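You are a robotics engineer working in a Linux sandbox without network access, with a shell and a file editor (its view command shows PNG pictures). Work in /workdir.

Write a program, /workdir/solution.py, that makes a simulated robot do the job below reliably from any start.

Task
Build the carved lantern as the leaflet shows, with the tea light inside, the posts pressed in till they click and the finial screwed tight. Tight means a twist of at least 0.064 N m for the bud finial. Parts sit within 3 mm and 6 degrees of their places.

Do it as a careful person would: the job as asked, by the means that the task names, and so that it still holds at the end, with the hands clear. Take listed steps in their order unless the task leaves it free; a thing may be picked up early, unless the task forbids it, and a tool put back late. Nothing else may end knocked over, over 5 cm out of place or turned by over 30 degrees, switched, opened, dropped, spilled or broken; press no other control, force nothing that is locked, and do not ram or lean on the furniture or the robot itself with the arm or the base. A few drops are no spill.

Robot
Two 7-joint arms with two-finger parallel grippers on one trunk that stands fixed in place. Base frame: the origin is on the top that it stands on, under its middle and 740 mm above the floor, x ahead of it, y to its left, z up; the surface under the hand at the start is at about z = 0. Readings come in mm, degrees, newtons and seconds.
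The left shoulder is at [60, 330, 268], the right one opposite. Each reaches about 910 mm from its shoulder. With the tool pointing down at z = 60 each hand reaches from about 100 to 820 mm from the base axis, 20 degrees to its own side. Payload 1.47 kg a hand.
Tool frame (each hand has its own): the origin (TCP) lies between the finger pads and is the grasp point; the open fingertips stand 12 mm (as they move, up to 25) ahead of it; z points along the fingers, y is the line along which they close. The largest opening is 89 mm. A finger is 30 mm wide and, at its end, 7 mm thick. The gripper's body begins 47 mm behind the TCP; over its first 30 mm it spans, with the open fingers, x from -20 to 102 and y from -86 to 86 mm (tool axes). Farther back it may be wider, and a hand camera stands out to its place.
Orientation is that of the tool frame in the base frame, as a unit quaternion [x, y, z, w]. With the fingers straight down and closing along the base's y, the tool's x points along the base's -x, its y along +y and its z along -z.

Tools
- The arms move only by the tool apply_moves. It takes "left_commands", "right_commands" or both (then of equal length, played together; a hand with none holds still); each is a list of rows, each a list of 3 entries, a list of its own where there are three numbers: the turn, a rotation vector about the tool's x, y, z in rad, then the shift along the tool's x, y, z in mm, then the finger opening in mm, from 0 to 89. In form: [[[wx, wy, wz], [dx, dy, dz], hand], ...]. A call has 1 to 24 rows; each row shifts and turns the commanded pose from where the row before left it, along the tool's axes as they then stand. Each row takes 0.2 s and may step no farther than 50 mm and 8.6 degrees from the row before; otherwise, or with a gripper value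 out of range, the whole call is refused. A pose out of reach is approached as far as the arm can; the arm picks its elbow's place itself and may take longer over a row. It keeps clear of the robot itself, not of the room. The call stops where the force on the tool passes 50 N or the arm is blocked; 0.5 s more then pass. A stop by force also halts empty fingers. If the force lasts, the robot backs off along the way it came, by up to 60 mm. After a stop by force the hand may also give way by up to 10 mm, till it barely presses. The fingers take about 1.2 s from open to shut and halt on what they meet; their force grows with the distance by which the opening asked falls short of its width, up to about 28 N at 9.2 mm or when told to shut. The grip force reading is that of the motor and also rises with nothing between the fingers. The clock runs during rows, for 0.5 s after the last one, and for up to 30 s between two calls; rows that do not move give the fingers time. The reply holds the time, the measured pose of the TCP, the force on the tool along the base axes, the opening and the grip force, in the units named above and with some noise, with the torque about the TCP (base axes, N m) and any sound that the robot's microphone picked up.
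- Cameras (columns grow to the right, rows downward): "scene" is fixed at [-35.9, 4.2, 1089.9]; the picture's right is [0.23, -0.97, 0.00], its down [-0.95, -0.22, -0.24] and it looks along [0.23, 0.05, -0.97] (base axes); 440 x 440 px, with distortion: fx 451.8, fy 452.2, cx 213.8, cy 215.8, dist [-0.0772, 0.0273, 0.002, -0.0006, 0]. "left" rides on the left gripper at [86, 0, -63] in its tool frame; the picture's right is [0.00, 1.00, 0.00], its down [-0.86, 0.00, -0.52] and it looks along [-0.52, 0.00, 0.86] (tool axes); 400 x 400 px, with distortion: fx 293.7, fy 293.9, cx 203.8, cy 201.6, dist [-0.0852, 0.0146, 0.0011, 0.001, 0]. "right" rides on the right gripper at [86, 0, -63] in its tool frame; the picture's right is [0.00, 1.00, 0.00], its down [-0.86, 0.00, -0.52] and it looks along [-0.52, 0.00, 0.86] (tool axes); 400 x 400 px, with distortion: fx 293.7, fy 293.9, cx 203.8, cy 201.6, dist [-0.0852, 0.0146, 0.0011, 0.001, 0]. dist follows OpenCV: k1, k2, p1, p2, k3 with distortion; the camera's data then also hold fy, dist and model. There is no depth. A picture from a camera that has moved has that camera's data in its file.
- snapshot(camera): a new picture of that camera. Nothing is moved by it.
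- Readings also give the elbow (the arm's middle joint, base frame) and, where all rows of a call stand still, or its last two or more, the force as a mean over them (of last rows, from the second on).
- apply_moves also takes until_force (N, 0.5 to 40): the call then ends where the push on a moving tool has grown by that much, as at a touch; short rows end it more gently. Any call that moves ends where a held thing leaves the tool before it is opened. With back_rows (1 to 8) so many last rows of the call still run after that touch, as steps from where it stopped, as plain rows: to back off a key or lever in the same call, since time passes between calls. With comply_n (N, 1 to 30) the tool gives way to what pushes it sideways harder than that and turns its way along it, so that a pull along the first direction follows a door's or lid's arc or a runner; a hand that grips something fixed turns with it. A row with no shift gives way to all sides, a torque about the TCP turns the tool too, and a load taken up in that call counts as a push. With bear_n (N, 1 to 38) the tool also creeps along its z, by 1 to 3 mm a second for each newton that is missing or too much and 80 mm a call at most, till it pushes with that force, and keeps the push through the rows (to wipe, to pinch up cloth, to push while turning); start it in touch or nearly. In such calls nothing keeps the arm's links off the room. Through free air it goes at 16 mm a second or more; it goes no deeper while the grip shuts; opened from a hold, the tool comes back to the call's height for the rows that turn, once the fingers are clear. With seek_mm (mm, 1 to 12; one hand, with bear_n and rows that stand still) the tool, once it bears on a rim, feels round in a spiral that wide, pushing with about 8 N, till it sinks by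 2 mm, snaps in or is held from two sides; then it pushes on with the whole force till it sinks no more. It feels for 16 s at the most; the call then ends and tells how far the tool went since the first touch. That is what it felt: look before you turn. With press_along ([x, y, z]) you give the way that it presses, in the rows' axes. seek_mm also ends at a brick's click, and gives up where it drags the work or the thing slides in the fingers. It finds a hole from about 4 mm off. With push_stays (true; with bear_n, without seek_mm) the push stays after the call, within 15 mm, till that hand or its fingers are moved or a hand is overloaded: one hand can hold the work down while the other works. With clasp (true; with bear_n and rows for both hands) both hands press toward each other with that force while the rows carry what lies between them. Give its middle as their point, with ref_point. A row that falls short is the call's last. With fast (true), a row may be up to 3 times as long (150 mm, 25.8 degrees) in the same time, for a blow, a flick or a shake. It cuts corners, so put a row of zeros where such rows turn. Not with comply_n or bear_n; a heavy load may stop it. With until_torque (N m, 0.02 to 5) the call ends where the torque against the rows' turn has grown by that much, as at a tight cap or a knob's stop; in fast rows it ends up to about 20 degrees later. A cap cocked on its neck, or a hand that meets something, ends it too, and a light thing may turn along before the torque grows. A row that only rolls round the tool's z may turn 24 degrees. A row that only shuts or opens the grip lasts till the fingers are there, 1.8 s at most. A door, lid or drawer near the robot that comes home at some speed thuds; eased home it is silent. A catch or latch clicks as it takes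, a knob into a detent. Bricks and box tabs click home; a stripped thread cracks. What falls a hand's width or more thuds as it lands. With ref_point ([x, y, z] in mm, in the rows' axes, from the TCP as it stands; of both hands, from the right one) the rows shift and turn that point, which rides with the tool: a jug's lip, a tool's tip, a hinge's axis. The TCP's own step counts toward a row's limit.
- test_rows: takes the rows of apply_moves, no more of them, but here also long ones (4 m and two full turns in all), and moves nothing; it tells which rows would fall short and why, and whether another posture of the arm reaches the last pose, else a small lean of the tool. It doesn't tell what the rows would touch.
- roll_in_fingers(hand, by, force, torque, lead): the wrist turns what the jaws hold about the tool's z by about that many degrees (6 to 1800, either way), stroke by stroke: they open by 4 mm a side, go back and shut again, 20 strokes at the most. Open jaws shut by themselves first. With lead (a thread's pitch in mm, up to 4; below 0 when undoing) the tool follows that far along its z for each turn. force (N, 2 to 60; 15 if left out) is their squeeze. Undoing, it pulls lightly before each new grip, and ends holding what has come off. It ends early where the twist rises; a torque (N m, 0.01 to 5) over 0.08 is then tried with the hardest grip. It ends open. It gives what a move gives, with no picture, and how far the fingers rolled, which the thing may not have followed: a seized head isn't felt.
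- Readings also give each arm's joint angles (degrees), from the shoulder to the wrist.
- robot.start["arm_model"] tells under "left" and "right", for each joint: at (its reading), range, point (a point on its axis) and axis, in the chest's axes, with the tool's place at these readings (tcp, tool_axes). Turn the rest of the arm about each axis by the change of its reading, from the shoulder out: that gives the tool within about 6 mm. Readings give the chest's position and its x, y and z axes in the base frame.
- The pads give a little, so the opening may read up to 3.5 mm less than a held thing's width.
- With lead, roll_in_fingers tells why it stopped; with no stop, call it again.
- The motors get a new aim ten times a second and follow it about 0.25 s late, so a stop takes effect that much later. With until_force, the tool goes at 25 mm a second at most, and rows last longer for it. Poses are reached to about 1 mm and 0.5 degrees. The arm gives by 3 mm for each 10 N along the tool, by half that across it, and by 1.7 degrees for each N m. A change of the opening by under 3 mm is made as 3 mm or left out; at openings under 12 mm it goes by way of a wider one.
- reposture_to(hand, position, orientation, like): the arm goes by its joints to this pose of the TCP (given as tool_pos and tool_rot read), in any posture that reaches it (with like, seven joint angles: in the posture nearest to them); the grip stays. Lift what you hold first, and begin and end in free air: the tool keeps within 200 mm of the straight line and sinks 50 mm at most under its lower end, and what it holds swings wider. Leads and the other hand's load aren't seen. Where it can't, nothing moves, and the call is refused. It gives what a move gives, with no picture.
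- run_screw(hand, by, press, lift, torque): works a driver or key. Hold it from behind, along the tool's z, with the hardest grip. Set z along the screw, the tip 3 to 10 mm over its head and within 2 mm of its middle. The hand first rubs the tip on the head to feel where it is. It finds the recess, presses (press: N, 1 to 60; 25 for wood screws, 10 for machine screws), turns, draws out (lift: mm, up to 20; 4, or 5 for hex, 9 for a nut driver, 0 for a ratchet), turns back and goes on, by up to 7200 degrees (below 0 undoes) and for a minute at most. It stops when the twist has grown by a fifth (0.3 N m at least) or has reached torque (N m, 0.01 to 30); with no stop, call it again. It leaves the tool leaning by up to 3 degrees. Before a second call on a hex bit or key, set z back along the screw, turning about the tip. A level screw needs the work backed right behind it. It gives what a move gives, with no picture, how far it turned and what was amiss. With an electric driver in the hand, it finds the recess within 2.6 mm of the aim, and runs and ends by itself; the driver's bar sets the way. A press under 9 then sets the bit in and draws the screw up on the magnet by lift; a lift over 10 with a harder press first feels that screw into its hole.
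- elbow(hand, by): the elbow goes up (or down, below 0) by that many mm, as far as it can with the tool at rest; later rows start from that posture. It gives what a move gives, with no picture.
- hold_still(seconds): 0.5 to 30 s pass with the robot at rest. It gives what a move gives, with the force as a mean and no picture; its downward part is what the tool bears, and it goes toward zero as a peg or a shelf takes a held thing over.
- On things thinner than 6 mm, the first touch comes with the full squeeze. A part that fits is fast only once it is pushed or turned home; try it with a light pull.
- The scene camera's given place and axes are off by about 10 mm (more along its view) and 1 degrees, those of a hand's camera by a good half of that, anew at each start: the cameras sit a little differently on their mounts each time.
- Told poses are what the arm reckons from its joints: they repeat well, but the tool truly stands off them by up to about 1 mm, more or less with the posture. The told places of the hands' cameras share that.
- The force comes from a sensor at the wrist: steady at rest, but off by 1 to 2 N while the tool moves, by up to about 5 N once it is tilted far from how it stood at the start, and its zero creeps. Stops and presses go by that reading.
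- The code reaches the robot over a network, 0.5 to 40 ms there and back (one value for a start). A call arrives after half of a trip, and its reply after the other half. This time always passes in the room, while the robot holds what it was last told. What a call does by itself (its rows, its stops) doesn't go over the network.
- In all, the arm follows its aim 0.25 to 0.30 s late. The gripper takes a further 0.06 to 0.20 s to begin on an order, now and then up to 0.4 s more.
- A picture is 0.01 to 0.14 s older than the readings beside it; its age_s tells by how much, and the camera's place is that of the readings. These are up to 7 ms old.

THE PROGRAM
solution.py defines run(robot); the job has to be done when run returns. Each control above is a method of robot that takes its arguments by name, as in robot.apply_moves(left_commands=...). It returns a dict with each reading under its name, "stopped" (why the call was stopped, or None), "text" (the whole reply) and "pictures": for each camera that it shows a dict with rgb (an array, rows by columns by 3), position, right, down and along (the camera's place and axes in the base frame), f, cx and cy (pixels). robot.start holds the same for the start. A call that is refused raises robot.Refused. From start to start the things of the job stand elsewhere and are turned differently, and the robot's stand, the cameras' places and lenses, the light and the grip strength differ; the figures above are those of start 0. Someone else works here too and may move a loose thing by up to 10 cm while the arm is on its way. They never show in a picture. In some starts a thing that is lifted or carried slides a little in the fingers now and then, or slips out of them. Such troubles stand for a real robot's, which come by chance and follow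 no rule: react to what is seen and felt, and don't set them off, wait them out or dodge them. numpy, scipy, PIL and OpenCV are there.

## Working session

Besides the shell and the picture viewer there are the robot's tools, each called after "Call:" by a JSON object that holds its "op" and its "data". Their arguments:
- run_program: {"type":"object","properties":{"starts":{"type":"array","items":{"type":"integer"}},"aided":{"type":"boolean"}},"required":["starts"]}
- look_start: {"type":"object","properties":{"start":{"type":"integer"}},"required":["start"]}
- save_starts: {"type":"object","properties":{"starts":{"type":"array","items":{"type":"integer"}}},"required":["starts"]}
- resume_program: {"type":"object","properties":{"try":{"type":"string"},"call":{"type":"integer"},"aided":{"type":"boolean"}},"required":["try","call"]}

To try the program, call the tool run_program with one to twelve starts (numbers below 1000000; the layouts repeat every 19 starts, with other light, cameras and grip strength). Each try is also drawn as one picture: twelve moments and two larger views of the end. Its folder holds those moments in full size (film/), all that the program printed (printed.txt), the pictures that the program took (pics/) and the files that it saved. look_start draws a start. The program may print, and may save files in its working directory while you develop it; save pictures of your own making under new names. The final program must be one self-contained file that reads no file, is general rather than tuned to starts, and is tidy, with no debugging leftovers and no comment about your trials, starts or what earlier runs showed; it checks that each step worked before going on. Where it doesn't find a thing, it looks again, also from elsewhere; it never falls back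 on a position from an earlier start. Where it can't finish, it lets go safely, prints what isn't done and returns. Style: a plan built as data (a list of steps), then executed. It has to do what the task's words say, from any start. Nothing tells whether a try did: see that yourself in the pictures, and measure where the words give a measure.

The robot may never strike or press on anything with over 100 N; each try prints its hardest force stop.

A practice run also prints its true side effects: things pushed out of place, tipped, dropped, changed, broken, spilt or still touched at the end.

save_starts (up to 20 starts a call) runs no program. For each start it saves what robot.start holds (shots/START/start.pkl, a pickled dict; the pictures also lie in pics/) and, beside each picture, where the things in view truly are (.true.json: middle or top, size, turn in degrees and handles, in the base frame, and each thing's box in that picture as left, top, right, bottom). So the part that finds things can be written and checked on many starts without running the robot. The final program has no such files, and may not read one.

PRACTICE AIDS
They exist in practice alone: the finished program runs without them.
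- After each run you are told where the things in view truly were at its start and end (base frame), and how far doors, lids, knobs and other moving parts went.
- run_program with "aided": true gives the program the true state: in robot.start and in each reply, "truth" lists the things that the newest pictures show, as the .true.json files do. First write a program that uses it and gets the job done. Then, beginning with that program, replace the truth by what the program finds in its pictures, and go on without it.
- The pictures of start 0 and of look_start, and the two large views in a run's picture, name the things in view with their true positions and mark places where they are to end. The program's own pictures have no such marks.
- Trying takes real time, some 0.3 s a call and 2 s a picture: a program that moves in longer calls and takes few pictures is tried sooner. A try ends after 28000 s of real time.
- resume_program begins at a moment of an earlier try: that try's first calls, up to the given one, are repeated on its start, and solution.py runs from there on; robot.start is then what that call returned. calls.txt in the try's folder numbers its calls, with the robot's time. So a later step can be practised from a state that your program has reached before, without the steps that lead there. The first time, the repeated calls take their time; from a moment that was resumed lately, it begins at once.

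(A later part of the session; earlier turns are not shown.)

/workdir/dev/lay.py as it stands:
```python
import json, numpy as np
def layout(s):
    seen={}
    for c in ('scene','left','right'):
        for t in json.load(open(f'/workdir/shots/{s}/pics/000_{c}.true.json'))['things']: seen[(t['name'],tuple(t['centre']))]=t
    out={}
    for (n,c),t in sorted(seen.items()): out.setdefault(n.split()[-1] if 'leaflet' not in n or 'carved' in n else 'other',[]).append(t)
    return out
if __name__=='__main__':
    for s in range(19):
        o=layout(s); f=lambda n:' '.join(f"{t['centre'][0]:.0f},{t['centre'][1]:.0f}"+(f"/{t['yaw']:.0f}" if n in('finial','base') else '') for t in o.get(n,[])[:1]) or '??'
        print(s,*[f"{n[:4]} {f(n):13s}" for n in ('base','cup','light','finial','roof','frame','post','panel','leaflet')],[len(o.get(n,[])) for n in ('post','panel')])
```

```bash
cd /workdir; cat src/e_find* src/f_calib* src/g_bench*
```

```text
# ---------------------------------------------------------------- finding things on the table

# Colours as log(red / green), log(blue / green) and log(green), each less that of the table.
REDWOOD, DARK_WOOD, PALE_WOOD = (0.55, -0.07, 0.0), (0.34, 0.07, -0.35), (0.29, -0.12, 0.3)
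BRASS, GILT, WAX = (0.36, -0.92, 0.1), (0.37, -0.6, 0.4), (0.12, 0.12, 0.85)
MAT = (0.37, 0.35, 0.55)
COLOUR_SPREAD = (0.1, 0.16, 0.45)
TABLE_CHROMA = (-0.05, -0.23)

LEAFLET_SECTION = ((0, 0), (134, 268), (200, 268), (200, 0))      # x from its foot, and z
CLUTTER_HEIGHT = 28.0

CELL = 3.0
CELLS = np.stack(np.meshgrid(np.arange(30, 720, CELL), steps(690, CELL), indexing="ij"), axis=-1)


class Thing:
    """Something on the table. pose is None while its place is unknown."""

    def __init__(self, name, shape, colour=None, symmetry=90, rests=(np.eye(4),), rack=None):
        self.name, self.shape, self.colour = name, shape, colour
        self.symmetry = symmetry        # the turn about its axis after which it looks the same; 0 if round
        self.rests = rests              # the ways in which it can lie on the table, the usual one first
        self.rack = rack                # the rack that is made for it
        self.racked = False             # whether it stands in that rack
        self.pose = None
        self.seat = None                # its pose on the base, once it is part of the lantern

    def alike(self, frame):
        """The poses in which it looks the same as in this one."""
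        return [frame @ at(yaw=yaw) for yaw in range(0, 360, self.symmetry or 15)]

    def period(self, rest):
        """The turn on the table after which it looks the same in that rest."""
        return self.symmetry if abs(rest[2, 2]) > 0.999 else 360


def overhead(view, z):
    """The colours that the view shows at level z over the table's cells, and which cells it shows."""
    points = np.dstack([CELLS, np.full(CELLS.shape[:2], z)])
    pixels = view.project(points).astype(np.float32)
    seen = view.inside(pixels)
    seen[seen] = ~view.hidden(points[seen], view.fingers, 2)
    red, green, blue = np.log(cv2.remap(cv2.blur(view.rgb, (2, 2)), pixels, None, cv2.INTER_LINEAR) + 6).T
    colours = np.stack([red - green, blue - green, green]).T
    table = np.r_[TABLE_CHROMA, 0]
    for radius in (0.17, 0.12, 0.08, 0.08):
        bare = seen & (norm(colours[..., :2] - table[:2], axis=2) < radius)
        table = np.median(colours[bare], axis=0) if bare.any() else table
    return colours - table, seen


def stencil(shape):
    """A filter that responds to a patch with the shape's outline."""
    outline = shape.edges[:, 1::-1] / CELL
    half = int(np.abs(outline).max()) + 6
    inner = np.zeros((2 * half + 1,) * 2, np.uint8)
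    cv2.fillConvexPoly(inner, cv2.convexHull(np.rint(16 * (outline + half)).astype(np.int32)), 1, shift=4)
    ring = cv2.dilate(inner, np.ones((9, 9))) - cv2.dilate(inner, np.ones((3, 3)))
    return (inner / inner.sum() - 0.7 * ring / ring.sum()).astype(np.float32)


def patches(view, thing, rest, allowed):
    """Poses at which a patch has the thing's colour and outline, each with its likeness."""
    shape = moved(thing.shape, rest)
    colours, seen = overhead(view, min(22.0, 0.8 * shape.edges[:, 2].max()))
    likeness = seen * np.exp(-0.5 * (((colours - thing.colour) / COLOUR_SPREAD) ** 2).sum(axis=2))
    if likeness.max() < 0.5:
        return
    period = thing.period(rest)
    yaws = np.arange(0, max(1, min(period, 180)), 10)
    responses = np.stack([cv2.filter2D(likeness, -1, stencil(moved(shape, at(yaw=yaw)))) for yaw in yaws])
    best = responses.max(axis=0) * allowed
    for _ in range(3):
        cell = np.unravel_index(best.argmax(), best.shape)
        if best[cell] < 0.17:
            return
        for yaw in np.arange(yaws[responses[:, cell[0], cell[1]].argmax()], max(period, 1), 180):
            yield at(*CELLS[cell], 0, yaw), best[cell]
        best = best * (norm(CELLS - CELLS[cell], axis=2) > 45)


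def settle(views, shape, spot, others, reach, turn):
    """Fit a shape that stands level near the spot; it may be off by reach and by turn."""
    grid = (steps(reach, max(1.5, reach / 7)),) * 2 + (0, 0, 0, steps(turn, max(2, turn / 5)))
    spot = search(views, shape, spot, grid, others)
    return refine(views, shape, spot, (4, 4, 0, 0, 0, 4 if turn else 0), others)


def find(views, thing, rests, others, allowed=True):
    """The pose at which the views agree best that the thing lies in one of these rests, or None."""
    poses, scores = [], []
    for view, rest in itertools.product(views, rests):
        shape = moved(thing.shape, rest)
        turn = 1000 / norm(shape.edges[:, :2], axis=1).max() if thing.period(rest) else 0
        for spot, likeness in patches(view, thing, rest, allowed):
            fit = settle([view], shape, spot, others, 12, turn)
            points = carry(fit.pose, shape.edges[:, :3])
            shown = view.inside(view.project(points)).mean() * (clearance(points, others) > -6)
            poses.append(fit.pose @ rest)
            scores.append(fit.score * shown * min(1.0, 0.4 + likeness) * (fit.count > 15))
    if max(scores, default=0) < 0.5:
        return None
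    poses, scores = np.array(poses), np.array(scores)
    alike = (norm(poses[:, None, :3, 3] - poses[:, :3, 3], axis=2) < 25) & (poses[:, :3, 2] @ poses[:, :3, 2].T > 0.9)
    votes = (alike @ scores ** 4 + scores ** 4) * (scores >= 0.5)
    print("find", thing.name, coords(poses[votes.argmax()]), scores[votes.argmax()].round(2), votes.max().round(2), (votes * ~alike[votes.argmax()]).max().round(2))  # dev
    return poses[votes.argmax()]


def share(views, test):
    """For each of the table's cells, the share of the views that show it in a colour which passes the test."""
    looks = [overhead(view, 0) for view in views]
    return sum(seen & test(colours) for colours, seen in looks) / np.maximum(sum(seen for _, seen in looks), 1)


def tinted(chroma, darkest, brightest):
    return lambda c: (norm(c[..., :2] - chroma, axis=2) < 0.2) & (darkest < c[..., 2]) & (c[..., 2] < brightest)


def scenery(views, known):
    """Bodies for the wall, tents for the leaflets and low blocks for other clutter; and some bare spots."""
    bare = cv2.morphologyEx(np.uint8(share(views, tinted((0, 0), -9, 0.6)) > 0), cv2.MORPH_CLOSE, np.ones((3, 3)))
    roomy = CELL * cv2.distanceTransform(bare, cv2.DIST_L2, 3) > 50
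    roomy &= (np.abs(CELLS[..., 0] - 340) < 190) & (np.abs(CELLS[..., 1]) < 520)
    paper = share(views, tinted(WAX[:2], 0.35, 9))
    unknown = (bare == 0) & (share(views, tinted(MAT[:2], -9, 9)) == 0) & (np.abs(CELLS[..., 0] - 370) < 260)
    for planes, z in itertools.product(known, (10, 30)):
        unknown &= (CELLS @ planes[:, :2].T + z * planes[:, 2] + planes[:, 3]).max(axis=2) > 12
    count, labels = cv2.connectedComponents(cv2.morphologyEx(np.uint8(unknown), cv2.MORPH_OPEN, np.ones((3, 3))))
    wall = CELLS[bare.mean(axis=1) > 0.2, :, 0].max(initial=FRONT)
    bodies = block((wall, 2000), (-2000, 2000), (0, 2000)).solids
    for blob in (labels == label for label in range(1, count)):
        if paper[blob].mean() > 0.4 and blob.sum() > 150:
            cells = CELLS[blob | (cv2.dilate(np.uint8(blob), np.ones((5, 13))) > 0) & (paper > 0.9)]
            (foot, right), (_, left) = cells.min(axis=0) - 2, cells.max(axis=0) + 2
            bodies += solid([(foot + x, y, z) for x, z in LEAFLET_SECTION for y in (right, left)]).solids
        elif blob.sum() > 14:
            cells = CELLS[cv2.dilate(np.uint8(blob), np.ones((5, 5))) > 0]
            bodies += solid([np.c_[cells, np.full(len(cells), z)] for z in (0, CLUTTER_HEIGHT)]).solids
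    return bodies, list(CELLS[::10, ::10][roomy[::10, ::10]])

# ---------------------------------------------------------------- camera calibration

# Wrist turn, pitch, distance and the base's place off the picture's middle.
CALIBRATION_VIEWS = ((-110, 31, 250, (70, -45)), (-110, 0, 250, (-60, -30)), (-40, -8, 270, (0, 20)),
                     (-40, 31, 250, (-75, -50)), (40, 31, 250, (0, 50)), (40, 5, 250, (70, -50)),
                     (110, -8, 270, (0, -40)), (110, 31, 250, (-70, -45)))


def solve_mount(sightings, base):
    """The camera's pose on the tool and the base's pose that agree best with all sightings.

    A sighting holds the tool's pose, the base's pose in the camera's frame and that fit's information.
    """
    top = at(z=BASE_TOP)
    arm_error = np.diag(np.array([0.3, 0.3, 0.3, 0.08, 0.08, 0.08]) ** 2)
    whiten = [inv(np.linalg.cholesky(inv(information + 1e-3 * np.eye(6)) + arm_error))
              for _, _, information in sightings]

    def poses(values):
        return MOUNT @ pose(values[:3], values[3:6]), base @ at(values[6], values[7], 0, values[8])

    def misfit(values):
        mount, where = poses(values)
        gaps = [w @ coords(inv(tool @ mount @ seen @ top) @ where @ top)
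                for w, (tool, seen, _) in zip(whiten, sightings)]
        return np.r_[np.concatenate(gaps), values / np.array([6, 6, 6, 0.7, 0.7, 0.7, 30, 30, 10])]

    result = least_squares(misfit, np.zeros(9), loss="soft_l1", f_scale=2.0)
    return (*poses(result.x), np.abs(result.fun[:-9]).max())


def sight_base(view, base, others, reach):
    grid = (steps(reach, 1.5), steps(reach, 1.5), steps(reach / 2, 8), 0, 0, steps(reach / 4, 2))
    rough = search([view], BASE, base, grid, others)
    rough = refine([view], BASE, rough, (5, 5, 10, 1, 1, 3), others, (0, 0, BASE_TOP))
    fit = refine([view], joined(MORTISES, block((-65, 65), (-65, 65), (0, BASE_TOP))), rough.pose,
                 (5, 5, 10, 3, 3, 3), others, (0, 0, BASE_TOP))
    if rough.score > 0.55 and fit.score > 0.7 and fit.count > 60:
        return view.tool, inv(view.camera) @ fit.pose, fit.information
    return None


def calibrate(hand, base, others):
    """Find the camera's true place on the hand from views of the bare base. Returns the base's pose."""
    sightings, worst, hand.mount = [], 0.0, MOUNT
    views = CALIBRATION_VIEWS[::1 if hand.polar(hand.aim)[2] < 0 else -1]
    for twist, pitch, distance, aside in views:
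        middle = carry(base, (0, 0, BASE_TOP))
        tool = hand.facing(middle, hand.outward(middle) + twist, pitch, distance, aside)
        while tool[2, 3] < 180:
            distance += 10
            tool = hand.facing(middle, hand.outward(middle) + twist, pitch, distance, aside)
        if not hand.visit(tool, 180):
            continue
        sighting = sight_base(hand.look(), base, others, 8 if len(sightings) > 2 else 20)
        if sighting:
            sightings.append(sighting)
            hand.mount, base, worst = solve_mount(sightings, base)
        print("calib", hand.side, bool(sighting), coords(inv(MOUNT) @ hand.mount), coords(base), worst)  # dev
    if len(sightings) < 5 or worst > 6:
        raise Failed(f"the {hand.side} camera could not be calibrated")
    return base



# ---------------------------------------------------------------- the table with all that is on it

SURVEY_SPOTS = ((200, 10, 50), (400, 90, 0), (400, 360, 0), (260, 520, 0))      # x, y and wrist turn, left hand
OTHER_SPOTS = ((300, 0, -40), (480, 220, 40), (230, 210, -40), (480, 480, -40), (130, 560, 0))
SURVEY_HEIGHT = 470.0

POLE = joined(turned((55, 0), (55, 40), count=12), block((-50, 55), (-35, 35), (0, 85)),
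              turned((26, 0), (26, 1200), count=12))
COLUMNS = [moved(turned((58, 0), (58, 330), count=12), at(*axis)) for axis in SHOULDERS.values()]
UNSEEN = [block((-500, 1000), (660 * side, 1500 * side), (0, 270)) for side in (1, -1)]
FIXTURES = joined(POLE, *COLUMNS, *UNSEEN).solids


def lying(middle, height):
    """The pose of a part on its side, with the middle of its axis at that height over the origin."""
    return pose((middle, 0, height), (0, -90, 0))


def racked(rack, part, z):
    return joined(rack, *[moved(part, at(slot, 0, z)) for slot in RACK_SLOTS])


class Bench:
    """The hands, the things of the job and what is known of their places."""

    def __init__(self, robot):
        readings = dict(robot.start)
        self.hands = [Hand(robot, readings, side) for side in ("left", "right")]
        self.busy = min(self.hands, key=lambda hand: hand.sign * hand.aim[1, 3])
        self.base = Thing("base", joined(BASE, opening(circle(24.5, BASE_TOP, 36))), REDWOOD)
        self.base.seat = np.eye(4)
        self.cup = Thing("cup", CUP, BRASS, 0)
        self.light = Thing("tea light", LIGHT, WAX, 0)
        self.frame = Thing("top frame", FRAME, REDWOOD)
        self.roof = Thing("roof", ROOF, DARK_WOOD)
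        self.finial = Thing("finial", FINIAL, GILT, 0, (lying(22.5, 14.5), np.eye(4)))
        self.post_rack = Thing("post rack", racked(POST_RACK, POST, POST_FOOT), PALE_WOOD, 180)
        self.panel_rack = Thing("panel rack", racked(PANEL_RACK, PANEL, PANEL_FOOT), PALE_WOOD, 180)
        self.posts = [Thing("post", POST, REDWOOD, 90, (lying(POST_LENGTH / 2, 11),), self.post_rack) for _ in RACK_SLOTS]
        self.panels = [Thing("panel", PANEL, PALE_WOOD, 180, (lying(PANEL_HEIGHT / 2, 3),), self.panel_rack)
                       for _ in RACK_SLOTS]
        self.slots = {}                 # for each rack, the poses of the parts in it
        self.racks = self.post_rack, self.panel_rack
        self.lantern = [self.base]      # the parts that are put together, in their order
        self.things = [self.base, self.frame, self.roof, self.panel_rack, self.post_rack, self.cup, self.light,
                       self.finial, *self.posts, *self.panels]
        self.scenery = []               # bodies for whatever else is on the table
        self.spots = []                 # places where something can be set down
        self.tried = defaultdict(list)  # for each hand, the poses that it has tried in the present step

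    def solids(self, *but):
        """The bodies of all things whose places are known, but those named."""
        return [body for thing in self.things if thing.pose is not None and thing not in but
                for body in moved(thing.shape, thing.pose).solids]

    def park(self, hand):
        if norm(hand.aim[:3, 3] - hand.home[:3, 3]) > 10:
            hand.go(hand.home, HIGH)
            if not hand.poised(exactly=True):
                hand.unwind(hand.home)

    def use(self, hand):
        """Make room for this hand."""
        self.park(self.hands[hand is self.hands[0]])
        self.busy = hand

    def look_down(self, hand, spot, twist=0.0):
        """A picture straight down on a spot of the table, in a list that is empty if the hand can't get there."""
        tool = hand.facing((*spot, 0), hand.outward((*spot, 0)) + twist * hand.sign, 31, SURVEY_HEIGHT)
        self.use(hand)
        return [hand.look()] if hand.visit(tool, HIGH) else []

    def overview(self, spots):
        """Pictures of the whole table, by each hand on its own side."""
        views = []
        for hand in sorted(self.hands, key=lambda h: h is not self.busy):
            for x, y, twist in spots[::-1 if hand.sign * hand.aim[1, 3] > 400 else 1]:
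                views += self.look_down(hand, (x, y * hand.sign), twist)
        return views

    def lookouts(self, spot=None):
        """Sets of pictures in which to look for something: first above the spot, then all over the table."""
        if spot is not None:
            hand = min(self.hands, key=lambda h: abs(norm(h.shoulder - spot) - 330) + 1000 * bool(h.load))
            yield self.look_down(hand, spot, -50) + self.look_down(hand, spot, 50)
        for spots in SURVEY_SPOTS, OTHER_SPOTS:
            yield self.overview(spots)

    def locate(self, thing, spot=None):
        """Find a loose thing anew, beginning at the spot."""
        thing.pose = None
        for views in self.lookouts(spot):
            thing.pose = find(views, thing, thing.rests, self.solids())
            if thing.pose is not None:
                return
        raise Failed(f"the {thing.name} is nowhere to be seen")

    def locate_lantern(self):
        """Find the lantern anew, near where it stood."""
        parts = self.lantern
        shape = joined(*[moved(part.shape, part.seat) for part in parts])
        for views in self.lookouts(self.base.pose[:2, 3]):
            views = sorted(views, key=lambda view: norm(view.eye - self.base.pose[:3, 3]))[:2]
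            others = self.solids(*parts)
            spot = search(views[:1], shape, self.base.pose, (steps(114, 3), steps(114, 3), 0, 0, 0, steps(45, 3)), others)
            fit = settle(views, shape, spot, others, 4, 4)
            print("lantern", coords(fit.pose), fit.score, fit.count)  # dev
            if fit.score > 0.5:
                for part in parts:
                    part.pose = fit.pose @ part.seat
                return
        raise Failed("the lantern is nowhere to be seen")

    def find_all(self, things, views, lookouts):
        """Find the things in the views, adding more views for as long as one of them is missing."""
        for more in itertools.chain([[]], lookouts):
            views += more
            for thing in things:
                thing.pose = find(views, thing, thing.rests[:1], self.solids(thing))
            missing = [thing.name for thing in things if thing.pose is None]
            if not missing:
                return
        raise Failed(f"the {missing[0]} is nowhere to be seen")

    def survey(self):
        """Find the base, calibrate both cameras on it, and find everything else."""
        views, lookouts = [], self.lookouts()
        for thing in self.things:
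            thing.pose = None
        self.find_all([self.base], views, lookouts)
        for rack in self.racks:
            rack.pose = find(views, rack, rack.rests, ())
        for hand in sorted(self.hands, key=lambda h: h is not self.busy):
            self.use(hand)
            self.base.pose = calibrate(hand, self.base.pose, self.solids(self.base))
        self.find_all([self.frame, self.roof, *self.racks, self.cup, self.light, self.finial], views, lookouts)
        for rack, shape, parts, z in ((self.post_rack, POST_RACK, self.posts, POST_FOOT),
                                      (self.panel_rack, PANEL_RACK, self.panels, PANEL_FOOT)):
            rack.pose = settle(views, rack.shape, rack.pose, self.solids(rack), 3, 2).pose
            rack.shape, self.slots[rack] = shape, [at(slot, 0, z) for slot in RACK_SLOTS]
            for part, slot in zip(parts, self.slots[rack]):
                part.pose, part.racked = rack.pose @ slot, True
        self.scenery, self.spots = scenery(views, self.solids() + FIXTURES)
```

```bash
cd /workdir; cat src/h_job*
```

```text
# ---------------------------------------------------------------- handling the parts

# pose: the tool in the thing's frame; opening: of the fingers before they shut; width: of what they then hold;
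# back: how far behind the grip the hand pauses for a look; leeway: by how much the width may differ;
# lean: how the thing is tipped when it is stood on its foot, to rock upright as the fingers open.
Grip = namedtuple("Grip", "pose opening width back leeway lean", defaults=[4.0, np.eye(4)])

# How a part goes into a seat. entry: how far above its seat it can first meet a rim; inside: the height under
# which it is past that rim; forces: with which it is lowered home, one after the other; standoff: how far the hand
# stands back to look past the part.
Entry = namedtuple("Entry", "entry inside forces standoff")

# grips: by which a part is put into one of the seats on its support; spare: further grips, for turning it over;
# rough: grips in which it may turn, good only for getting it out of a cramped place.
Fitting = namedtuple("Fitting", "grips seats entry spare rough", defaults=[[], []])

# A hand takes the thing from the pose start by the grip, and puts it at the pose goal.
Carry = namedtuple("Carry", "hand thing grip start goal final")

# Sideways offsets with which a part is offered to its place, one for each attempt.
OFFERS = ((0, 0), (0, 0), (0.8, 0), (0, 0.8), (-0.8, 0), (0, -0.8), (1.5, 1.5), (-1.5, -1.5), (1.5, -1.5), (-1.5, 1.5))
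SLIDE_ROOM = 42.0       # kept free under a held part between two looks, as it may slide down in the fingers
SEATED = 2.2            # a part stands no higher than this above its seat
RACKING = Entry(18, 10, (4,), 0)
DETOUR = 6.0            # the cost of setting a part down on its way


def leaning(place, grip):
    """How a thing is tipped when it is set down at that place by that grip."""
    return grip.lean if lean_of(place) < 45 else np.eye(4)


class Handling(Bench):
    """Reaching for things, taking them and putting them somewhere."""

    # ------------------------------------------------------------ room and reach

    def room(self, points, solids, limit=25.0):
        """The least distance, up to the limit, from the points to the solids, the robot's stand and the scenery."""
        return clearance(points, solids + FIXTURES + self.scenery, limit)

    def strain(self, hand, tool, opening):
        """How awkward it is for the arm to come down to this pose of the tool; infinite where it can't."""
        if tool[2, 2] > -0.45 or (hand_points(round(opening)) @ tool[2, :3]).min() + tool[2, 3] < 0.8:
            return math.inf
        if not hand.can_hold(tool):
            return math.inf
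        posture = hand.posture(tool)
        tried = sum(norm(coords(inv(tool) @ other) / (10, 10, 10, 25, 25, 25)) < 1 for other in self.tried[hand.side])
        return ((posture.joints[6] / 120) ** 4 + (posture.joints[4] / 60) ** 2 + (posture.span / 450) ** 4
                + (FOLDED / posture.span) ** 4 + (max(25 - hand.elbow_room(tool), 0) / 8) ** 2
                + lean_of(tool @ DOWN) / 8 + 3 * tried)

    def squeeze(self, hand, tool, opening, solids):
        """How tight it is for the hand to come down to this pose; infinite where it would touch something."""
        points, arm = carry(tool, hand_points(round(opening))), hand.arm(tool)
        arm_room = min(self.room(arm, solids, 60.0), arm[:, 2].min())
        if arm_room < 8:
            return math.inf
        shifts = (0, 0, 0), (0, 0, 30), (0, 0, 90), -55 * tool[:3, 2]
        room = self.room(np.vstack([points + shift for shift in shifts]), solids, 20.0)
        return ((20 - room) / 8) ** 2 + ((60 - arm_room) / 15) ** 2 if room > 3 else math.inf

    def approach(self, hand, thing, place, hold, opening, solids, standoff=0.0):
        """The least cost of having the thing at that place and the tool at hold in its frame; and its pose for that."""
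        least, best = math.inf, None
        options = [(self.strain(hand, frame @ hold, opening), frame) for frame in thing.alike(place)]
        for cost, frame in sorted(options, key=lambda option: option[0]):
            if cost < least:
                cost += self.squeeze(hand, frame @ hold, opening, solids)
                cost += norm(off_columns(thing.shape, frame @ hold @ at(-standoff) @ inv(hold))) / 10
            if cost < least:
                least, best = cost, frame
        return least, best

    # ------------------------------------------------------------ planning a carry

    def stops(self, thing, rests):
        """Poses at which the thing can be set down: in its rack, or in these rests on open spots of the table."""
        solids, chosen, start = self.solids(thing), [], (self.busy.aim if thing.pose is None else thing.pose)[:2, 3]

        def merit(spot):
            room = self.room(np.array([(*spot, z) for z in (5.0, 60.0, 120.0)]), solids, 110.0)
            return room + min(norm(spot - self.base.pose[:2, 3]) - 240, 0) - 0.1 * norm(spot - start)

        for spot in sorted(self.spots, key=merit, reverse=True):
            if len(chosen) < 10 and all(norm(spot - other) > 100 for other in chosen):
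                chosen.append(spot)
        places = [at(*spot, 0, yaw) @ rest for spot in chosen for rest in rests
                  for yaw in range(0, max(thing.period(rest), 1), 30)]
        places = [place for place in places if self.room(carry(place, thing.shape.edges[:, :3]), solids) > 20]
        return places + self.vacant([thing.rack.pose @ slot for slot in self.slots.get(thing.rack, ())])

    def vacant(self, places):
        taken = np.array([thing.pose[:3, 3] for thing in self.things if thing.pose is not None])
        return [place for place in places if norm(taken - place[:3, 3], axis=1).min() > 3]

    def crowding(self, thing, place):
        """How much the thing, put there, would be in the way of picking up the others."""
        return sum((110 / max(30.0, norm(other.pose[:2, 3] - place[:2, 3]))) ** 4 for other in self.things
                   if other is not thing and other.pose is not None and other not in self.racks and not other.racked)

    def plan(self, things, fitting, goals):
        """The first carry of the easiest way to bring one of the things, all of a kind, to one of the goals.

        Where no single carry does that, the thing is set down on the way, up to three times.
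        """
        ways = [(hand, grip) for hand in self.hands for grip in fitting.grips + fitting.spare]

        def table(places, cell):
            """For each place and each way, the cost and the thing's pose."""
            cells = [cell(place, hand, grip) for place in places for hand, grip in ways]
            return np.reshape([cost for cost, _ in cells], (-1, len(ways))), [frame for _, frame in cells]

        def pick(thing, hand, grip):
            if thing is self.busy.load:
                return (0 if hand is self.busy and grip is hand.hold else math.inf), None
            cost, frame = self.approach(hand, thing, thing.pose, grip.pose, grip.opening, self.solids(thing))
            return cost + 0.5 * (hand is not self.busy), frame

        def seat(place, hand, grip):
            if not any(grip is other for other in fitting.grips):
                return math.inf, None
            return self.approach(hand, thing, place, grip.pose, grip.width + 16, solids, fitting.entry.standoff)

        def stop(place, hand, grip):
            return self.approach(hand, thing, place, leaning(place, grip) @ grip.pose, grip.opening, solids)

        things = [self.busy.load] if self.busy.load else things
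        picks, starts = table(things, pick)
        thing = things[picks.min(axis=1).argmin()]
        solids = self.solids(thing)
        ends, frames = table(goals, seat)
        upright = [rest for rest in thing.rests if lean_of(rest) < 45]
        for rests, rounds in (upright, 1), (thing.rests, 3):
            if (picks.min(axis=0) + ends.min(axis=0)).min() == math.inf and picks.min() < math.inf:
                places = self.stops(thing, rests)
                costs, poses = table(places, stop)
                extra = DETOUR + np.array([self.crowding(thing, place) for place in places])
                for _ in range(rounds):
                    onward = extra + (costs + ends.min(axis=0)).min(axis=1)
                    ends, frames = np.vstack([ends, costs + onward[:, None]]), frames + poses
        totals = picks.min(axis=0) + ends.min(axis=0)
        if totals.min() == math.inf:
            raise NoWay(f"there is no way to carry the {thing.name}")
        way = totals.argmin()
        first, last = picks[:, way].argmin(), ends[:, way].argmin()
        hand, grip = ways[way]
        print("plan", thing.name, hand.side, totals.min().round(2), "load" if self.busy.load else hand.posture(starts[first * len(ways) + way] @ grip.pose).joints.round(), hand.posture(frames[last * len(ways) + way] @ leaning(frames[last * len(ways) + way], grip) @ grip.pose).joints.round())  # dev
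        return Carry(hand, things[first], grip, starts[first * len(ways) + way], frames[last * len(ways) + way],
                     last < len(goals))

    def plan_aside(self, thing, grips):
        """The easiest carry that takes the thing, by one of the grips, to where it can be set down."""
        def cost(grip):
            solids = self.solids(thing)
            return min(self.approach(hand, thing, thing.pose, grip.pose, grip.opening, solids)[0] for hand in self.hands)

        grips = [self.busy.hold] if self.busy.load else sorted(grips, key=cost)[:4]
        return self.plan([thing], Fitting(grips, [], RACKING), self.stops(thing, thing.rests))._replace(final=False)

    def travel(self, hand, goal):
        """Take the hand to the goal, over everything that is on the table."""
        solids = self.solids()
        tallest = max(carry(t.pose, t.shape.edges[:, :3])[:, 2].max() for t in self.things if t.pose is not None)
        hang = max(tool[2, 3] - points(tool)[:, 2].min() for tool in (hand.aim, goal) for points in (hand.outline, hand.arm))
        for height in tallest + hang + (SLIDE_ROOM if hand.load else 25) + np.array([0, 45, 105]):
            poses = [tool for tool in hand.across(goal, height) if tool[2, 3] > height - 1]
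            if all(self.room(points(tool), solids) > 10 for tool in poses for points in (hand.outline, hand.arm)):
                break
        hand.go(goal, height, exactly=self.room(hand.arm(goal), solids, 80.0) < 80)

    # ------------------------------------------------------------ looking

    def cover(self, hand, view, *but):
        """The solids that may hide something in the view."""
        load = moved(hand.load.shape, view.tool @ hand.held).solids if hand.load else []
        return self.solids(*but) + load

    def sight(self, hand, view, things, reach):
        """Fit things that stand together to the view and correct their poses. Returns how far off they were."""
        lead = things[0]
        spot = at(*carry(lead.pose, lead.shape.edges[:, :3]).mean(axis=0)[:2])
        shape = joined(*[moved(thing.shape, inv(spot) @ thing.pose) for thing in things])
        turns = lead.symmetry or lean_of(lead.pose) > 30
        grid = (steps(reach, 1.5), steps(reach, 1.5), 0, 0, 0, steps(reach, 1.5) if turns else 0)
        print("sight", lead.name, end="")  # dev
        fit = follow([view], shape, spot, (0.8, 0.8, 0.3, 0, 0, 0.5 * bool(turns)), grid,
                     self.cover(hand, view, *things))
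        if fit.score < 0.33 or fit.count < 15:
            raise Moved(lead)
        for thing in things:
            thing.pose = fit.pose @ inv(spot) @ thing.pose
        return norm(fit.pose[:2, 3] - spot[:2, 3]) + 0.3 * abs(yaw_of(fit.pose))

    def sight_load(self, hand, view):
        """Fit the held thing to the view: it may have slid and tipped between the fingers. Returns how far it slid."""
        shape, tips = moved(hand.load.shape, hand.held), bool(hand.load.symmetry)
        slack = np.array([0.5, 0.3, 0.4, 0.2 * tips, 0.3 * tips, 0.3 * tips])
        grid = (steps(5, 1), 0, steps(8, 1), 0, steps(18, 1.5) if tips else 0, 0)
        overlap = fingertip(hand.width) - shape.edges[:, 2].min()
        print("load", end="")  # dev
        best = follow([view], shape, view.tool, slack, grid)
        for slide in np.arange(13, min(overlap, SLIDE_ROOM + 10), 13):
            fit = refine([view], shape, search([view], shape, view.tool @ at(z=slide), grid), 3.0 * (slack > 0))
            print("   slide", slide, coords(inv(view.tool) @ fit.pose), round(fit.score, 2), fit.count)  # dev
            best = fit if fit.score > best.score + 0.1 else best
        change = inv(view.tool) @ best.pose
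        hand.held = change @ hand.held
        return norm(change[:3, 3])

    def rise(self, hand, thing):
        """How far above its pose the thing shows; infinite if it doesn't show there."""
        view = hand.look()
        print("rise", thing.name, end="")  # dev
        fit = follow([view], thing.shape, thing.pose, (0.6, 0.6, 1, 0, 0, 0.5 * bool(thing.symmetry)),
                     (0, 0, np.arange(-2.0, SLIDE_ROOM), 0, 0, 0), self.cover(hand, view, thing))
        return fit.pose[2, 3] - thing.pose[2, 3] if fit.score > 0.33 else math.inf

    # ------------------------------------------------------------ taking and placing

    def take(self, hand, thing, grip):
        """Pick the thing up."""
        hand.opening, reach = grip.opening, 1.5 if thing.racked else 6
        self.tried[hand.side].append(thing.pose @ grip.pose)
        self.travel(hand, thing.pose @ grip.pose @ at(z=-grip.back))
        if self.sight(hand, hand.look(), [thing], reach) > 6:
            raise Moved(thing)
        goal = thing.pose @ grip.pose
        hand.line(goal @ at(z=8 - grip.back))
        try:
            if hand.ease(goal, 5, 8) or self.sight(hand, hand.look(), [thing], reach) > 3:
                raise Moved(thing)
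            hand.grip(0)
            if abs(hand.width - grip.width) > grip.leeway:
                hand.grip(grip.opening)
                raise Moved(thing)
        except Moved:
            hand.line(goal @ at(z=-grip.back))
            raise
        x, _, z, _, pitch, _ = coords(inv(hand.tool) @ thing.pose @ grip.pose)      # the pads take up the rest
        if not thing.racked:
            self.spots.append(carry(thing.pose, thing.shape.edges[:, :3]).mean(axis=0)[:2])
        hand.load, hand.hold, hand.held = thing, grip, pose((x, 0, z), (0, pitch, 0)) @ inv(grip.pose)
        thing.pose, thing.racked = None, False
        hand.heard = ""
        free = hand.feasible(hand.lifted(5))
        hand.move(hand.straight(free, 8) + hand.straight(at(z=20) @ free, 8, free))

    def offer(self, hand, support, seat, way):
        """Lower the held part into its seat on the support, the first of some things that stand together.

        Returns the height above the seat at which it stopped.
        """
        def tool_for(height, offset=(0, 0), standoff=0.0):
            tool = support[0].pose @ seat @ at(*offset, height) @ inv(hand.held)
            return hand.feasible(tool @ at(-standoff)) if standoff else tool

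        def height():
            print("  at", coords(inv(support[0].pose @ seat) @ hand.tool @ hand.held))  # dev
            return (inv(support[0].pose @ seat) @ hand.tool @ hand.held)[2, 3]

        def look(reach):
            view = hand.look()
            self.sight_load(hand, view)
            self.sight(hand, view, support, reach)

        clear = way.entry + (25 if way.standoff else SLIDE_ROOM)
        self.tried[hand.side].append(tool_for(0))
        self.travel(hand, tool_for(clear, standoff=way.standoff))
        look(9)
        for number, offset in enumerate(OFFERS):
            if not way.standoff:
                hand.ease(tool_for(way.entry + 7), 4)
                look(3)
            elif number:
                hand.line(tool_for(clear), 12)
                hand.line(tool_for(clear, standoff=way.standoff), 25)
                look(3)
            hand.line(tool_for(clear if way.standoff else way.entry + 7, offset), 12)
            print("offer", offset)  # dev
            if not hand.ease(tool_for(way.entry + 2, offset), 4):
                if not hand.ease(tool_for(way.inside - 3, offset), 3, 1.0):
                    break
            if self.sight_load(hand, hand.look()) < 2:
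                if height() > way.inside:
                    hand.bear(5)
                if height() > way.inside:
                    hand.bear(5, seek_mm=2)
            if height() < way.inside:
                break
            hand.line(hand.lifted(6))
        else:
            raise Failed(f"the {hand.load.name} does not go into its place")
        for force in way.forces:
            hand.lower(max(height(), 0) + 25, force, 3.0)
            if height() < SEATED:
                break
        return height()

    def let_go(self, hand, opening):
        hand.load.pose, hand.load = hand.tool @ hand.held, None
        hand.grip(opening)

    def set_down(self, hand, goal):
        """Set the held thing down, in its rack or on the table, and see that it stays there."""
        thing, rack, lean = hand.load, hand.load.rack, leaning(goal, hand.hold)
        racking = bool(rack) and lean_of(goal) < 45

        def tool_for(height):
            return at(z=height) @ goal @ lean @ inv(hand.held)

        if racking:
            self.offer(hand, [rack], inv(rack.pose) @ goal, RACKING)
        else:
            self.tried[hand.side].append(tool_for(0))
            self.travel(hand, tool_for(SLIDE_ROOM))
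            self.sight_load(hand, hand.look())
            if not hand.ease(tool_for(4), 4):
                hand.lower(20, 2, 1.0)
        print("set down", coords(inv(goal) @ hand.tool @ hand.held @ inv(lean)))  # dev
        if hand.tool[2, 3] > tool_for(25)[2, 3]:
            hand.line(hand.lifted(SLIDE_ROOM), 15)
            raise Failed(f"something is in the way of setting the {thing.name} down")
        self.let_go(hand, hand.hold.opening)
        thing.pose = goal if racking else placed(goal, (*(thing.pose @ inv(lean))[:2, 3], goal[2, 3]))
        thing.racked = racking
        hand.line(hand.aim @ at(z=-hand.hold.back), 10)
        self.sight(hand, hand.look(), [thing], 1.5 if racking else 6)

    def fetch(self, parts, fitting, goals, ready_only=False):
        """Take one of the parts in a grip that fits one of the goals. Returns that last carry, still to be done."""
        for _ in range(5):
            for part in parts:
                if part.pose is None and part is not self.busy.load:
                    self.locate(part)
            try:
                move = self.plan(parts, fitting, goals)
            except NoWay:
                if not (fitting.rough or self.busy.load):
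                    raise
                move = self.plan_aside(self.busy.load or parts[0], fitting.rough)
            if move.final and ready_only:
                return move
            self.use(move.hand)
            if move.hand.load is None:
                move.thing.pose = move.start
                self.take(move.hand, move.thing, move.grip)
            if move.final:
                return move
            self.set_down(move.hand, move.goal)
        raise NoWay(f"the {parts[0].name} does not come to lie well")
```

```bash
cd /workdir; cat src/i_job*; cat dev/sim.py dev/full.py dev/ls.py
```

```text
# ---------------------------------------------------------------- the job

STEEP = (-45, -30, 30, 45)


def from_above(point, yaws, opening, width, back, pitches=(0, -15, 15)):
    """Grips of a standing part, with the lowest corner of the fingertips at about the point."""
    return [Grip(pose(point) @ tool_at((0, 0, abs(pitch) / 5), yaw, pitch) @ at(z=-fingertip(width)), opening, width, back)
            for yaw in yaws for pitch in pitches]


def deepest(radius, width, slant):
    """A slanting tool's place against a point at the height radius, with the fingertips as low as the table allows."""
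    aside = 5.0 * (abs(slant) > 15)
    depth = (radius - 1.5 - (15 - aside) * abs(math.sin(math.radians(slant)))) / math.cos(math.radians(slant))
    return at(-math.copysign(aside, slant), 0, min(depth, 12.5) - fingertip(width))


def from_side(z, radius, width, pitches, foot=0.0, lean=0.0):
    """Grips across a part that lies with its axis at the height radius. It is stood up leaning on its foot's rim."""
    return [Grip(tool_at((0, 0, z), 0, side * pitch) @ deepest(radius, width, side * (90 - pitch)), width + 16, width, 55,
                 lean=at(-side * foot) @ pitched(-side * lean) @ at(side * foot))
            for side in (1, -1) for pitch in pitches]


def askew(z, radius):
    """Rough grips, in which the hand is turned against the lying part or takes it by its ends."""
    return [Grip(tool_at((0, 0, z), 0, 90) @ at(yaw=side * yaw) @ pitched(-slant) @ deepest(radius, width, slant),
                 width + 20, width, 55, 10)
            for side in (1, -1) for yaw, width in ((35, 35), (90, 2 * z), (145, 35)) for slant in (0, -20, 20, -45, 45)]


def all_round(seat):
    return [at(yaw=yaw) @ seat for yaw in (0, 90, 180, 270)]


def standing(grip, seat, entry):
    """The fitting of a part that stands on the table as it does in its seat."""
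    return Fitting(from_above(*grip), [at(z=seat)], entry, from_above(*grip, STEEP))


CUP_FITTING = standing(((0, 0, 8), [0], 65, 47, 55), 20, Entry(6, 2.5, (4, 8), 0))
LIGHT_FITTING = standing(((0, 0, 11.6), [0], 55, 38, 60), 30, Entry(8, 2.5, (4, 8), 0))
FRAME_FITTING = standing(((0, 46.25, 2.5), [0, 180], 58, 29.5, 60), 134, Entry(11, 4.5, (8, 15), 60))
ROOF_FITTING = standing(((0, 0, 46.7), [45], 55, 23.5, 60), 140.5, Entry(7.5, 2.5, (8, 15), 70))
POST_FITTING = Fitting(from_above((0, 0, 81), [0], 42, 22, 65) + from_side(98, 11, 22, (45, 60)),
                       all_round(at(PITCH, PITCH, BASE_TOP - TENON)), Entry(16, 10, (6,), 0),
                       from_side(70, 11, 22, [90]))
PANEL_FITTING = Fitting(from_above((0, 0, 67), [90], 26, 6, 58), all_round(at(PITCH, 0, BASE_TOP)),
                        Entry(109, 103, (5, 12), 0))
FINIAL_FITTING = Fitting(from_above((0, 0, 3), [0], 55, 29, 60, [0]), [at(z=NECK_TOP)], Entry(12, 8.3, (3,), 0),
                         from_above((0, 0, 3), [0], 45, 29, 60, STEEP)
                         + from_side(22, 14.5, 29, (45, 54, 60, 70, 90, 110, 135), 12, 18) + from_side(22, 7, 29, [90]),
                         askew(22, 14.5))
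THREAD_PITCH = 1.0
SNUG, TIGHT = 0.07, 0.1         # N m; the second has a margin over the 0.064 N m that count as tight


class Job(Handling):
    """The steps of building the lantern."""

    def bring(self, parts, fitting, support):
        """Take one of the parts and lower it into a free seat. Returns the hand, the seat and the height left."""
        before = support[0].pose
        move = self.fetch([part for part in parts if part.seat is None], fitting,
                          self.vacant([before @ seat for seat in fitting.seats]))
        seat = inv(before) @ move.goal
        return move.hand, seat, self.offer(move.hand, support, seat, fitting.entry)

    def join(self, part, seat):
        part.seat, part.pose = seat, self.base.pose @ seat
        self.lantern.append(part)

    def fit(self, parts, fitting, allowance=SEATED):
        """Put one of the parts in its place on the lantern, and see that it stands no higher than allowed."""
        hand, seat, left = self.bring(parts, fitting, self.lantern)
        part = hand.load
        if left > SLIDE_ROOM:
            hand.line(hand.lifted(fitting.entry.entry + 10 - left), 8)
            raise Failed(f"the {part.name} jams")
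        self.let_go(hand, hand.hold.width + 16)
        part.pose = self.base.pose @ seat
        hand.line(hand.aim @ at(z=-hand.hold.back), 15)
        left = self.rise(hand, part)
        print("RISE", part.name, left)  # dev
        if left == math.inf:
            raise Moved(part)
        if left > allowance:
            part.pose = at(z=left) @ part.pose
            raise Failed(f"the {part.name} is not seated")
        self.join(part, seat)

    def feel(self, part, top):
        """Touch the top of a fitted part with the shut fingertips. Returns how far it stands above its seat."""
        hand, level = self.busy, part.pose[2, 3] + top + fingertip(0)
        hand.grip(0)
        hand.line(tool_at((*part.pose[:2, 3], level + 16), twist_and_swing(hand.aim)[0]))
        if not hand.lower(22, 3):
            hand.line(hand.lifted(25))
            raise Moved(part)
        print("touch", hand.tool[2, 3] - level)  # dev
        return hand.tool[2, 3] - level

    def click(self):
        """Press the newest post home."""
        hand = self.busy
        for force in (26, 32, 38):
            self.feel(self.lantern[-1], POST_LENGTH)
            hand.lower(16, force, 1.0)
            hand.line(hand.lifted(25), 8)
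            if "snap" in hand.heard or "click" in hand.heard:
                return
        raise Failed("the post did not click")

    def ready_finial(self):
        """Stand the finial up before the growing lantern hems it in, if there is room for that by now."""
        if self.finial.pose is None or lean_of(self.finial.pose) > 45:
            seat = self.base.pose @ ROOF_FITTING.seats[0] @ FINIAL_FITTING.seats[0]
            with contextlib.suppress(NoWay):
                self.fetch([self.finial], FINIAL_FITTING, [seat], ready_only=True)
        if self.busy.load:
            raise Failed("there is no place to set the finial down")

    def straddle(self):
        """Bring the open fingers down round the finial on its stud."""
        hand, spot = self.busy, carry(self.finial.pose, (0, 0, 35))
        goal, hand.opening = tool_at(spot, hand.outward(spot)), 44
        self.travel(hand, at(z=55) @ goal)
        self.sight(hand, hand.look(), [part for part in self.lantern if part is not self.finial], 6)
        self.finial.pose = self.base.pose @ self.finial.seat
        goal = placed(goal, carry(self.finial.pose, (0, 0, 35)))
        if hand.ease(goal, 4):
            hand.line(at(z=55) @ goal)
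            raise Moved(self.finial)

    def screw_on(self):
        """Put the finial on the roof's stud and turn it down until the twist rises."""
        finial = self.finial
        if finial.seat is None:
            hand, seat, left = self.bring([finial], FINIAL_FITTING, [self.roof])
            if left > FINIAL_FITTING.entry.inside:
                raise Failed("the finial is not on the stud")
            seat, self.base.pose = self.roof.seat @ seat, self.roof.pose @ inv(self.roof.seat)
            self.join(finial, seat)
            hand.load = None
        else:
            self.straddle()
        hand = self.busy
        for _ in range(4):
            reply = hand.call("roll_in_fingers", hand=hand.side, by=1080, lead=THREAD_PITCH, torque=SNUG)
            hand.aim, hand.opening = hand.tool, 44
            level = max(hand.tool[2, 3], finial.pose[2, 3] + 33)
            hand.line(tool_at((*finial.pose[:2, 3], level), twist_and_swing(hand.aim)[0]))
            if reply["stopped"]:
                break
        hand.line(hand.lifted(55), 15)
        left = self.feel(finial, FINIAL_LENGTH)
        hand.line(hand.lifted(25), 8)
        if left > SEATED:
            raise Failed("the finial is not screwed down")

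    def tighten(self):
        """Twist the finial a degree at a time until the wrist shows that it is tight."""
        hand = self.busy
        self.straddle()
        zero = hand.twist()
        hand.grip(0)
        for _ in range(40):
            hand.play([hand.aim @ at(yaw=1.0)])
            twist = hand.twist() - zero
            if twist >= TIGHT:
                break
        hand.grip(44)
        drift = hand.twist() - zero
        print("twist", twist, drift)  # dev
        hand.line(hand.lifted(55), 15)
        if twist - max(drift, 0) < (TIGHT + SNUG) / 2:
            raise Failed("the finial is not tight")

    # ------------------------------------------------------------ setbacks

    def recover(self, trouble):
        """Find out how things stand after a step has failed."""
        hand, thing = self.busy, self.busy.load
        if isinstance(trouble, (Short, Blocked)):
            self.tried[hand.side] += 8 * self.tried[hand.side][-1:]
        if isinstance(trouble, Slipped):
            hand.load = None
            hand.look()  # dev
            self.locate(thing, hand.tool[:2, 3])
        if isinstance(trouble, Moved):
            if trouble.thing.seat is not None:
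                self.locate_lantern()
            elif not trouble.thing.racked and trouble.thing not in self.racks:
                self.locate(trouble.thing, trouble.thing.pose[:2, 3])
        if type(trouble) is Failed and thing:
            self.put_away()

    def put_away(self):
        self.set_down(self.busy, self.plan_aside(self.busy.load, []).goal)

    def withdraw(self):
        """Put down what a hand still holds, and take both hands out of the way."""
        hand, thing = self.busy, self.busy.load
        with contextlib.suppress(Failed, hand.robot.Refused):
            if thing and not hand.empty:
                self.put_away()
        with contextlib.suppress(Failed, hand.robot.Refused):
            if hand.load and not hand.empty:
                hand.lower(HIGH, 3, 15)
                self.let_go(hand, hand.hold.opening)
        hand.load = None
        for hand in sorted(self.hands, key=lambda h: h is not self.busy):
            with contextlib.suppress(Failed, hand.robot.Refused):
                self.park(hand)


# ---------------------------------------------------------------- the plan

Step = namedtuple("Step", "text action arguments")
ATTEMPTS = 8


def make_plan(job):
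    ordinals = "first", "second", "third", "fourth"
    plan = [Step("look over the table", job.survey, ()),
            Step("put the cup in the base", job.fit, ([job.cup], CUP_FITTING)),
            Step("put the tea light in the cup", job.fit, ([job.light], LIGHT_FITTING))]
    for nth in ordinals:
        plan += [Step("get the finial ready", job.ready_finial, ()),
                 Step(f"put the {nth} post in the base", job.fit, (job.posts, POST_FITTING, POST_FITTING.entry.inside)),
                 Step(f"press the {nth} post till it clicks", job.click, ())]
    plan += [Step(f"slide the {nth} panel into its grooves", job.fit, (job.panels, PANEL_FITTING, SEATED + 0.6)) for nth in ordinals]
    return plan + [Step("put the top frame on the posts", job.fit, ([job.frame], FRAME_FITTING)),
                   Step("put the roof on the frame", job.fit, ([job.roof], ROOF_FITTING)),
                   Step("screw the finial on", job.screw_on, ()),
                   Step("twist the finial tight", job.tighten, ())]


def carry_out(job, step):
    job.tried.clear()
    for attempt in range(1, ATTEMPTS + 1):
        try:
            return step.action(*step.arguments)
        except Failed as trouble:
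            if attempt == ATTEMPTS:
                raise
            print(f"Trying again to {step.text}: {trouble}.")
            with contextlib.suppress(Failed):
                job.recover(trouble)


def run(robot):
    job = Job(robot)
    plan = make_plan(job)
    for number, step in enumerate(plan):
        try:
            carry_out(job, step)
        except (Failed, robot.Refused) as trouble:
            print(f"Stopped: {trouble}. Not done: {'; '.join(left.text for left in plan[number:])}.")
            break
    else:
        print("The lantern is built.")
    job.withdraw()
import os; os.environ['OPENBLAS_NUM_THREADS']='1'
from dv import *
from lay import layout
import pickle
class Fake:
    Refused=Exception
    def __init__(s,st): s.start=pickle.load(open(f'/workdir/shots/{st}/start.pkl','rb'))
    def test_rows(s,**k): return {'text':''}
class Sim(Job):
    def park(s,h): h.aim=h.home
    def note(s,h,T,op,what,but):
        so=s.solids(but); s.log.append(f"{what}{h.side[0].upper()}{s.room(carry(T,hand_points(round(op))),so,99):.0f}"+(f'({h.posture(T).span:.0f})' if not 170<h.posture(T).span<560 else '')+('*' if lean_of(T@DOWN)>5 else ''))
    def take(s,h,t,g):
        h.aim=t.pose@g.pose; s.note(h,h.aim,g.opening,t.name.split()[-1][:3],t)
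        if not t.racked: s.spots.append(t.pose[:2,3])
        h.load,h.hold,h.held=t,g,inv(g.pose); t.pose=None; t.racked=False
    def set_down(s,h,goal): h.aim=goal@leaning(goal,h.hold)@h.hold.pose; s.log.append(f"[{goal[0,3]:.0f},{goal[1,3]:.0f} t{lean_of(h.aim@DOWN):.0f} arm{s.room(h.arm(h.aim),s.solids(),99):.0f}]"); s.note(h,h.aim,h.hold.opening,'>',h.load); h.load.pose=goal; h.load.racked=bool(h.load.rack) and lean_of(goal)<45; h.load=None
    def offer(s,h,sup,seat,f): h.aim=sup[0].pose@seat@h.hold.pose; s.note(h,h.aim,h.hold.width+16,'>',h.load); return 0
    def fit(s,t,f,a=0):
        h,seat,_=s.bring(t,f,s.lantern); s.join(h.load,seat); h.load=None
    def click(s): pass
    def locate(s,*a): pass
    def tighten(s): pass
    def screw_on(s): s.bring([s.finial],FINIAL_FITTING,[s.roof])
    def survey(s): pass
def make(st):
    j=Sim(Fake(st)); j.log=[]; o=layout(st); P=lambda t,z=0,d=0: at(*t['centre'][:2],z,t['yaw']+d)
    j.base.pose=P(o['base'][0]); j.cup.pose=P(o['cup'][0]); j.light.pose=P(o['light'][0]) if 'light' in o else at(88,31)
    j.frame.pose=P(o['frame'][0]); j.roof.pose=P(o['roof'][0]); j.finial.pose=P(o['finial'][0])@j.finial.rests[0]
    for r,sh,ps,z,n in ((j.post_rack,POST_RACK,j.posts,6,'post'),(j.panel_rack,PANEL_RACK,j.panels,4,'panel')):
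        r.pose=at(*np.mean([t['centre'][:2] for t in o[n]],0)); r.shape=sh
        for p,sl in zip(ps,RACK_SLOTS): p.pose,p.racked=r.pose@at(sl,0,z),True
        j.slots[r]=[at(sl,0,z) for sl in RACK_SLOTS]
    c=o['leaflet'][0]['centre'] if 'leaflet' in o else (633,-230)
    j.scenery=solid([(c[0]-98+x,c[1]+y,z) for x,z in LEAFLET_SECTION for y in (-212,212)]).solids+block((170,450),(j.post_rack.pose[1,3]+310,900),(0,28)).solids
    x0,y0=j.post_rack.pose[:2,3]; j.scenery+=block((min(717,x0+391),2000),(-2000,2000),(0,2000)).solids+solid([(x0+52+x,y0-1020+y,z) for x,z in LEAFLET_SECTION for y in (-212,212)]).solids+block((50,x0),(y0-1200,y0-810),(0,28)).solids
    ymat=j.post_rack.pose[1,3]+270
    for q in CELLS[::10,::10].reshape(-1,2):
        if abs(q[0]-340)<190 and abs(q[1])<520 and q[1]<ymat-50 and j.room(np.array([[*q,3.]]),j.solids(),99)>55: j.spots.append(q)
    return j
if __name__=='__main__':
    import io,contextlib
    for st in map(int,sys.argv[1:]) if sys.argv[1:] else range(19):
        j=make(st); t0=time.time(); bad=[]
        with contextlib.redirect_stdout(io.StringIO()):
            for step in make_plan(j):
                if os.environ.get('LATE') and 'ready' in step.text: continue
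                try: step.action(*step.arguments)
                except Failed as e: j.log.append('FAIL:'+str(e)[-8:])
        print(st,f'{time.time()-t0:.0f}s',' '.join(j.log).replace(' >','>'),flush=True)
import sys as _sys, time as _time, traceback as _tb
RESUME=None
#RESUME
def run(robot):
    robot=Recorder(robot); job=Job(robot); L,R=job.hands; robot.hands={'left':L,'right':R}
    plan=make_plan(job); first=0; out=_sys.stdout; _sys.stdout=robot._log; t0=_time.time()
    def say(*a): print(*a,file=out); print(*a)
    if RESUME: load_state(robot,job,*RESUME[:2]); first=RESUME[2]
    rec=job.recover
    def recover(trouble):
        say(f'! c{robot._n} {robot.tag}: {trouble}'); rec(trouble)
    job.recover=recover
    try:
        for n,step in list(enumerate(plan))[first:]:
            robot.tag=f's{n} '+step.text[:22]; print('=====',n,step.text)
            carry_out(job,step)
            job.busy.play([job.busy.aim]); save_state(robot,job,f'next {n+1}')
        say('BUILT',robot._n,'calls',round(_time.time()-t0),'s')
    except (Failed,robot.Refused) as e: say(f'STOPPED c{robot._n} {robot.tag}: {e}')
    except Exception: say(_tb.format_exc()[-900:])
    try: job.withdraw()
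    finally: _sys.stdout=out; robot._log.flush()
from sim import *
exec(open('/workdir/dev/rec.py').read())
def state(run,start,call):
    f=Fake(0); f._last={}; j=Job(f); load_state(f,j,f'{int(run):03d}_start{start}',call); return j
def why(j,t,F,rough=False):
  print(t.name,coords(t.pose).round())
  for h in j.hands:
   for g in F.grips+F.spare:
    for f in t.alike(t.pose):
        T=f@g.pose; s=j.strain(h,T,g.opening)
        if s<1e9:
            so=j.solids(t); pts=carry(T,hand_points(round(g.opening)))
            print(h.side[0],np.round(twist_and_swing(T)[0]),twist_and_swing(T)[1][:2].round(),h.posture(T).joints[4:].round(),round(s,1),'hand',round(j.room(pts,so)),'arm',round(j.room(h.arm(T),so)),'sq',round(j.squeeze(h,T,g.opening,so),1))
def scen(j):
    for b in j.scenery:
        from scipy.optimize import linprog
        r=[[linprog(s*np.eye(3)[k],A_ub=b[:,:3],b_ub=-b[:,3],bounds=(None,None)).x[k] for s in (1,-1)] for k in range(3)]
        print(np.round(r).astype(int).tolist())
```

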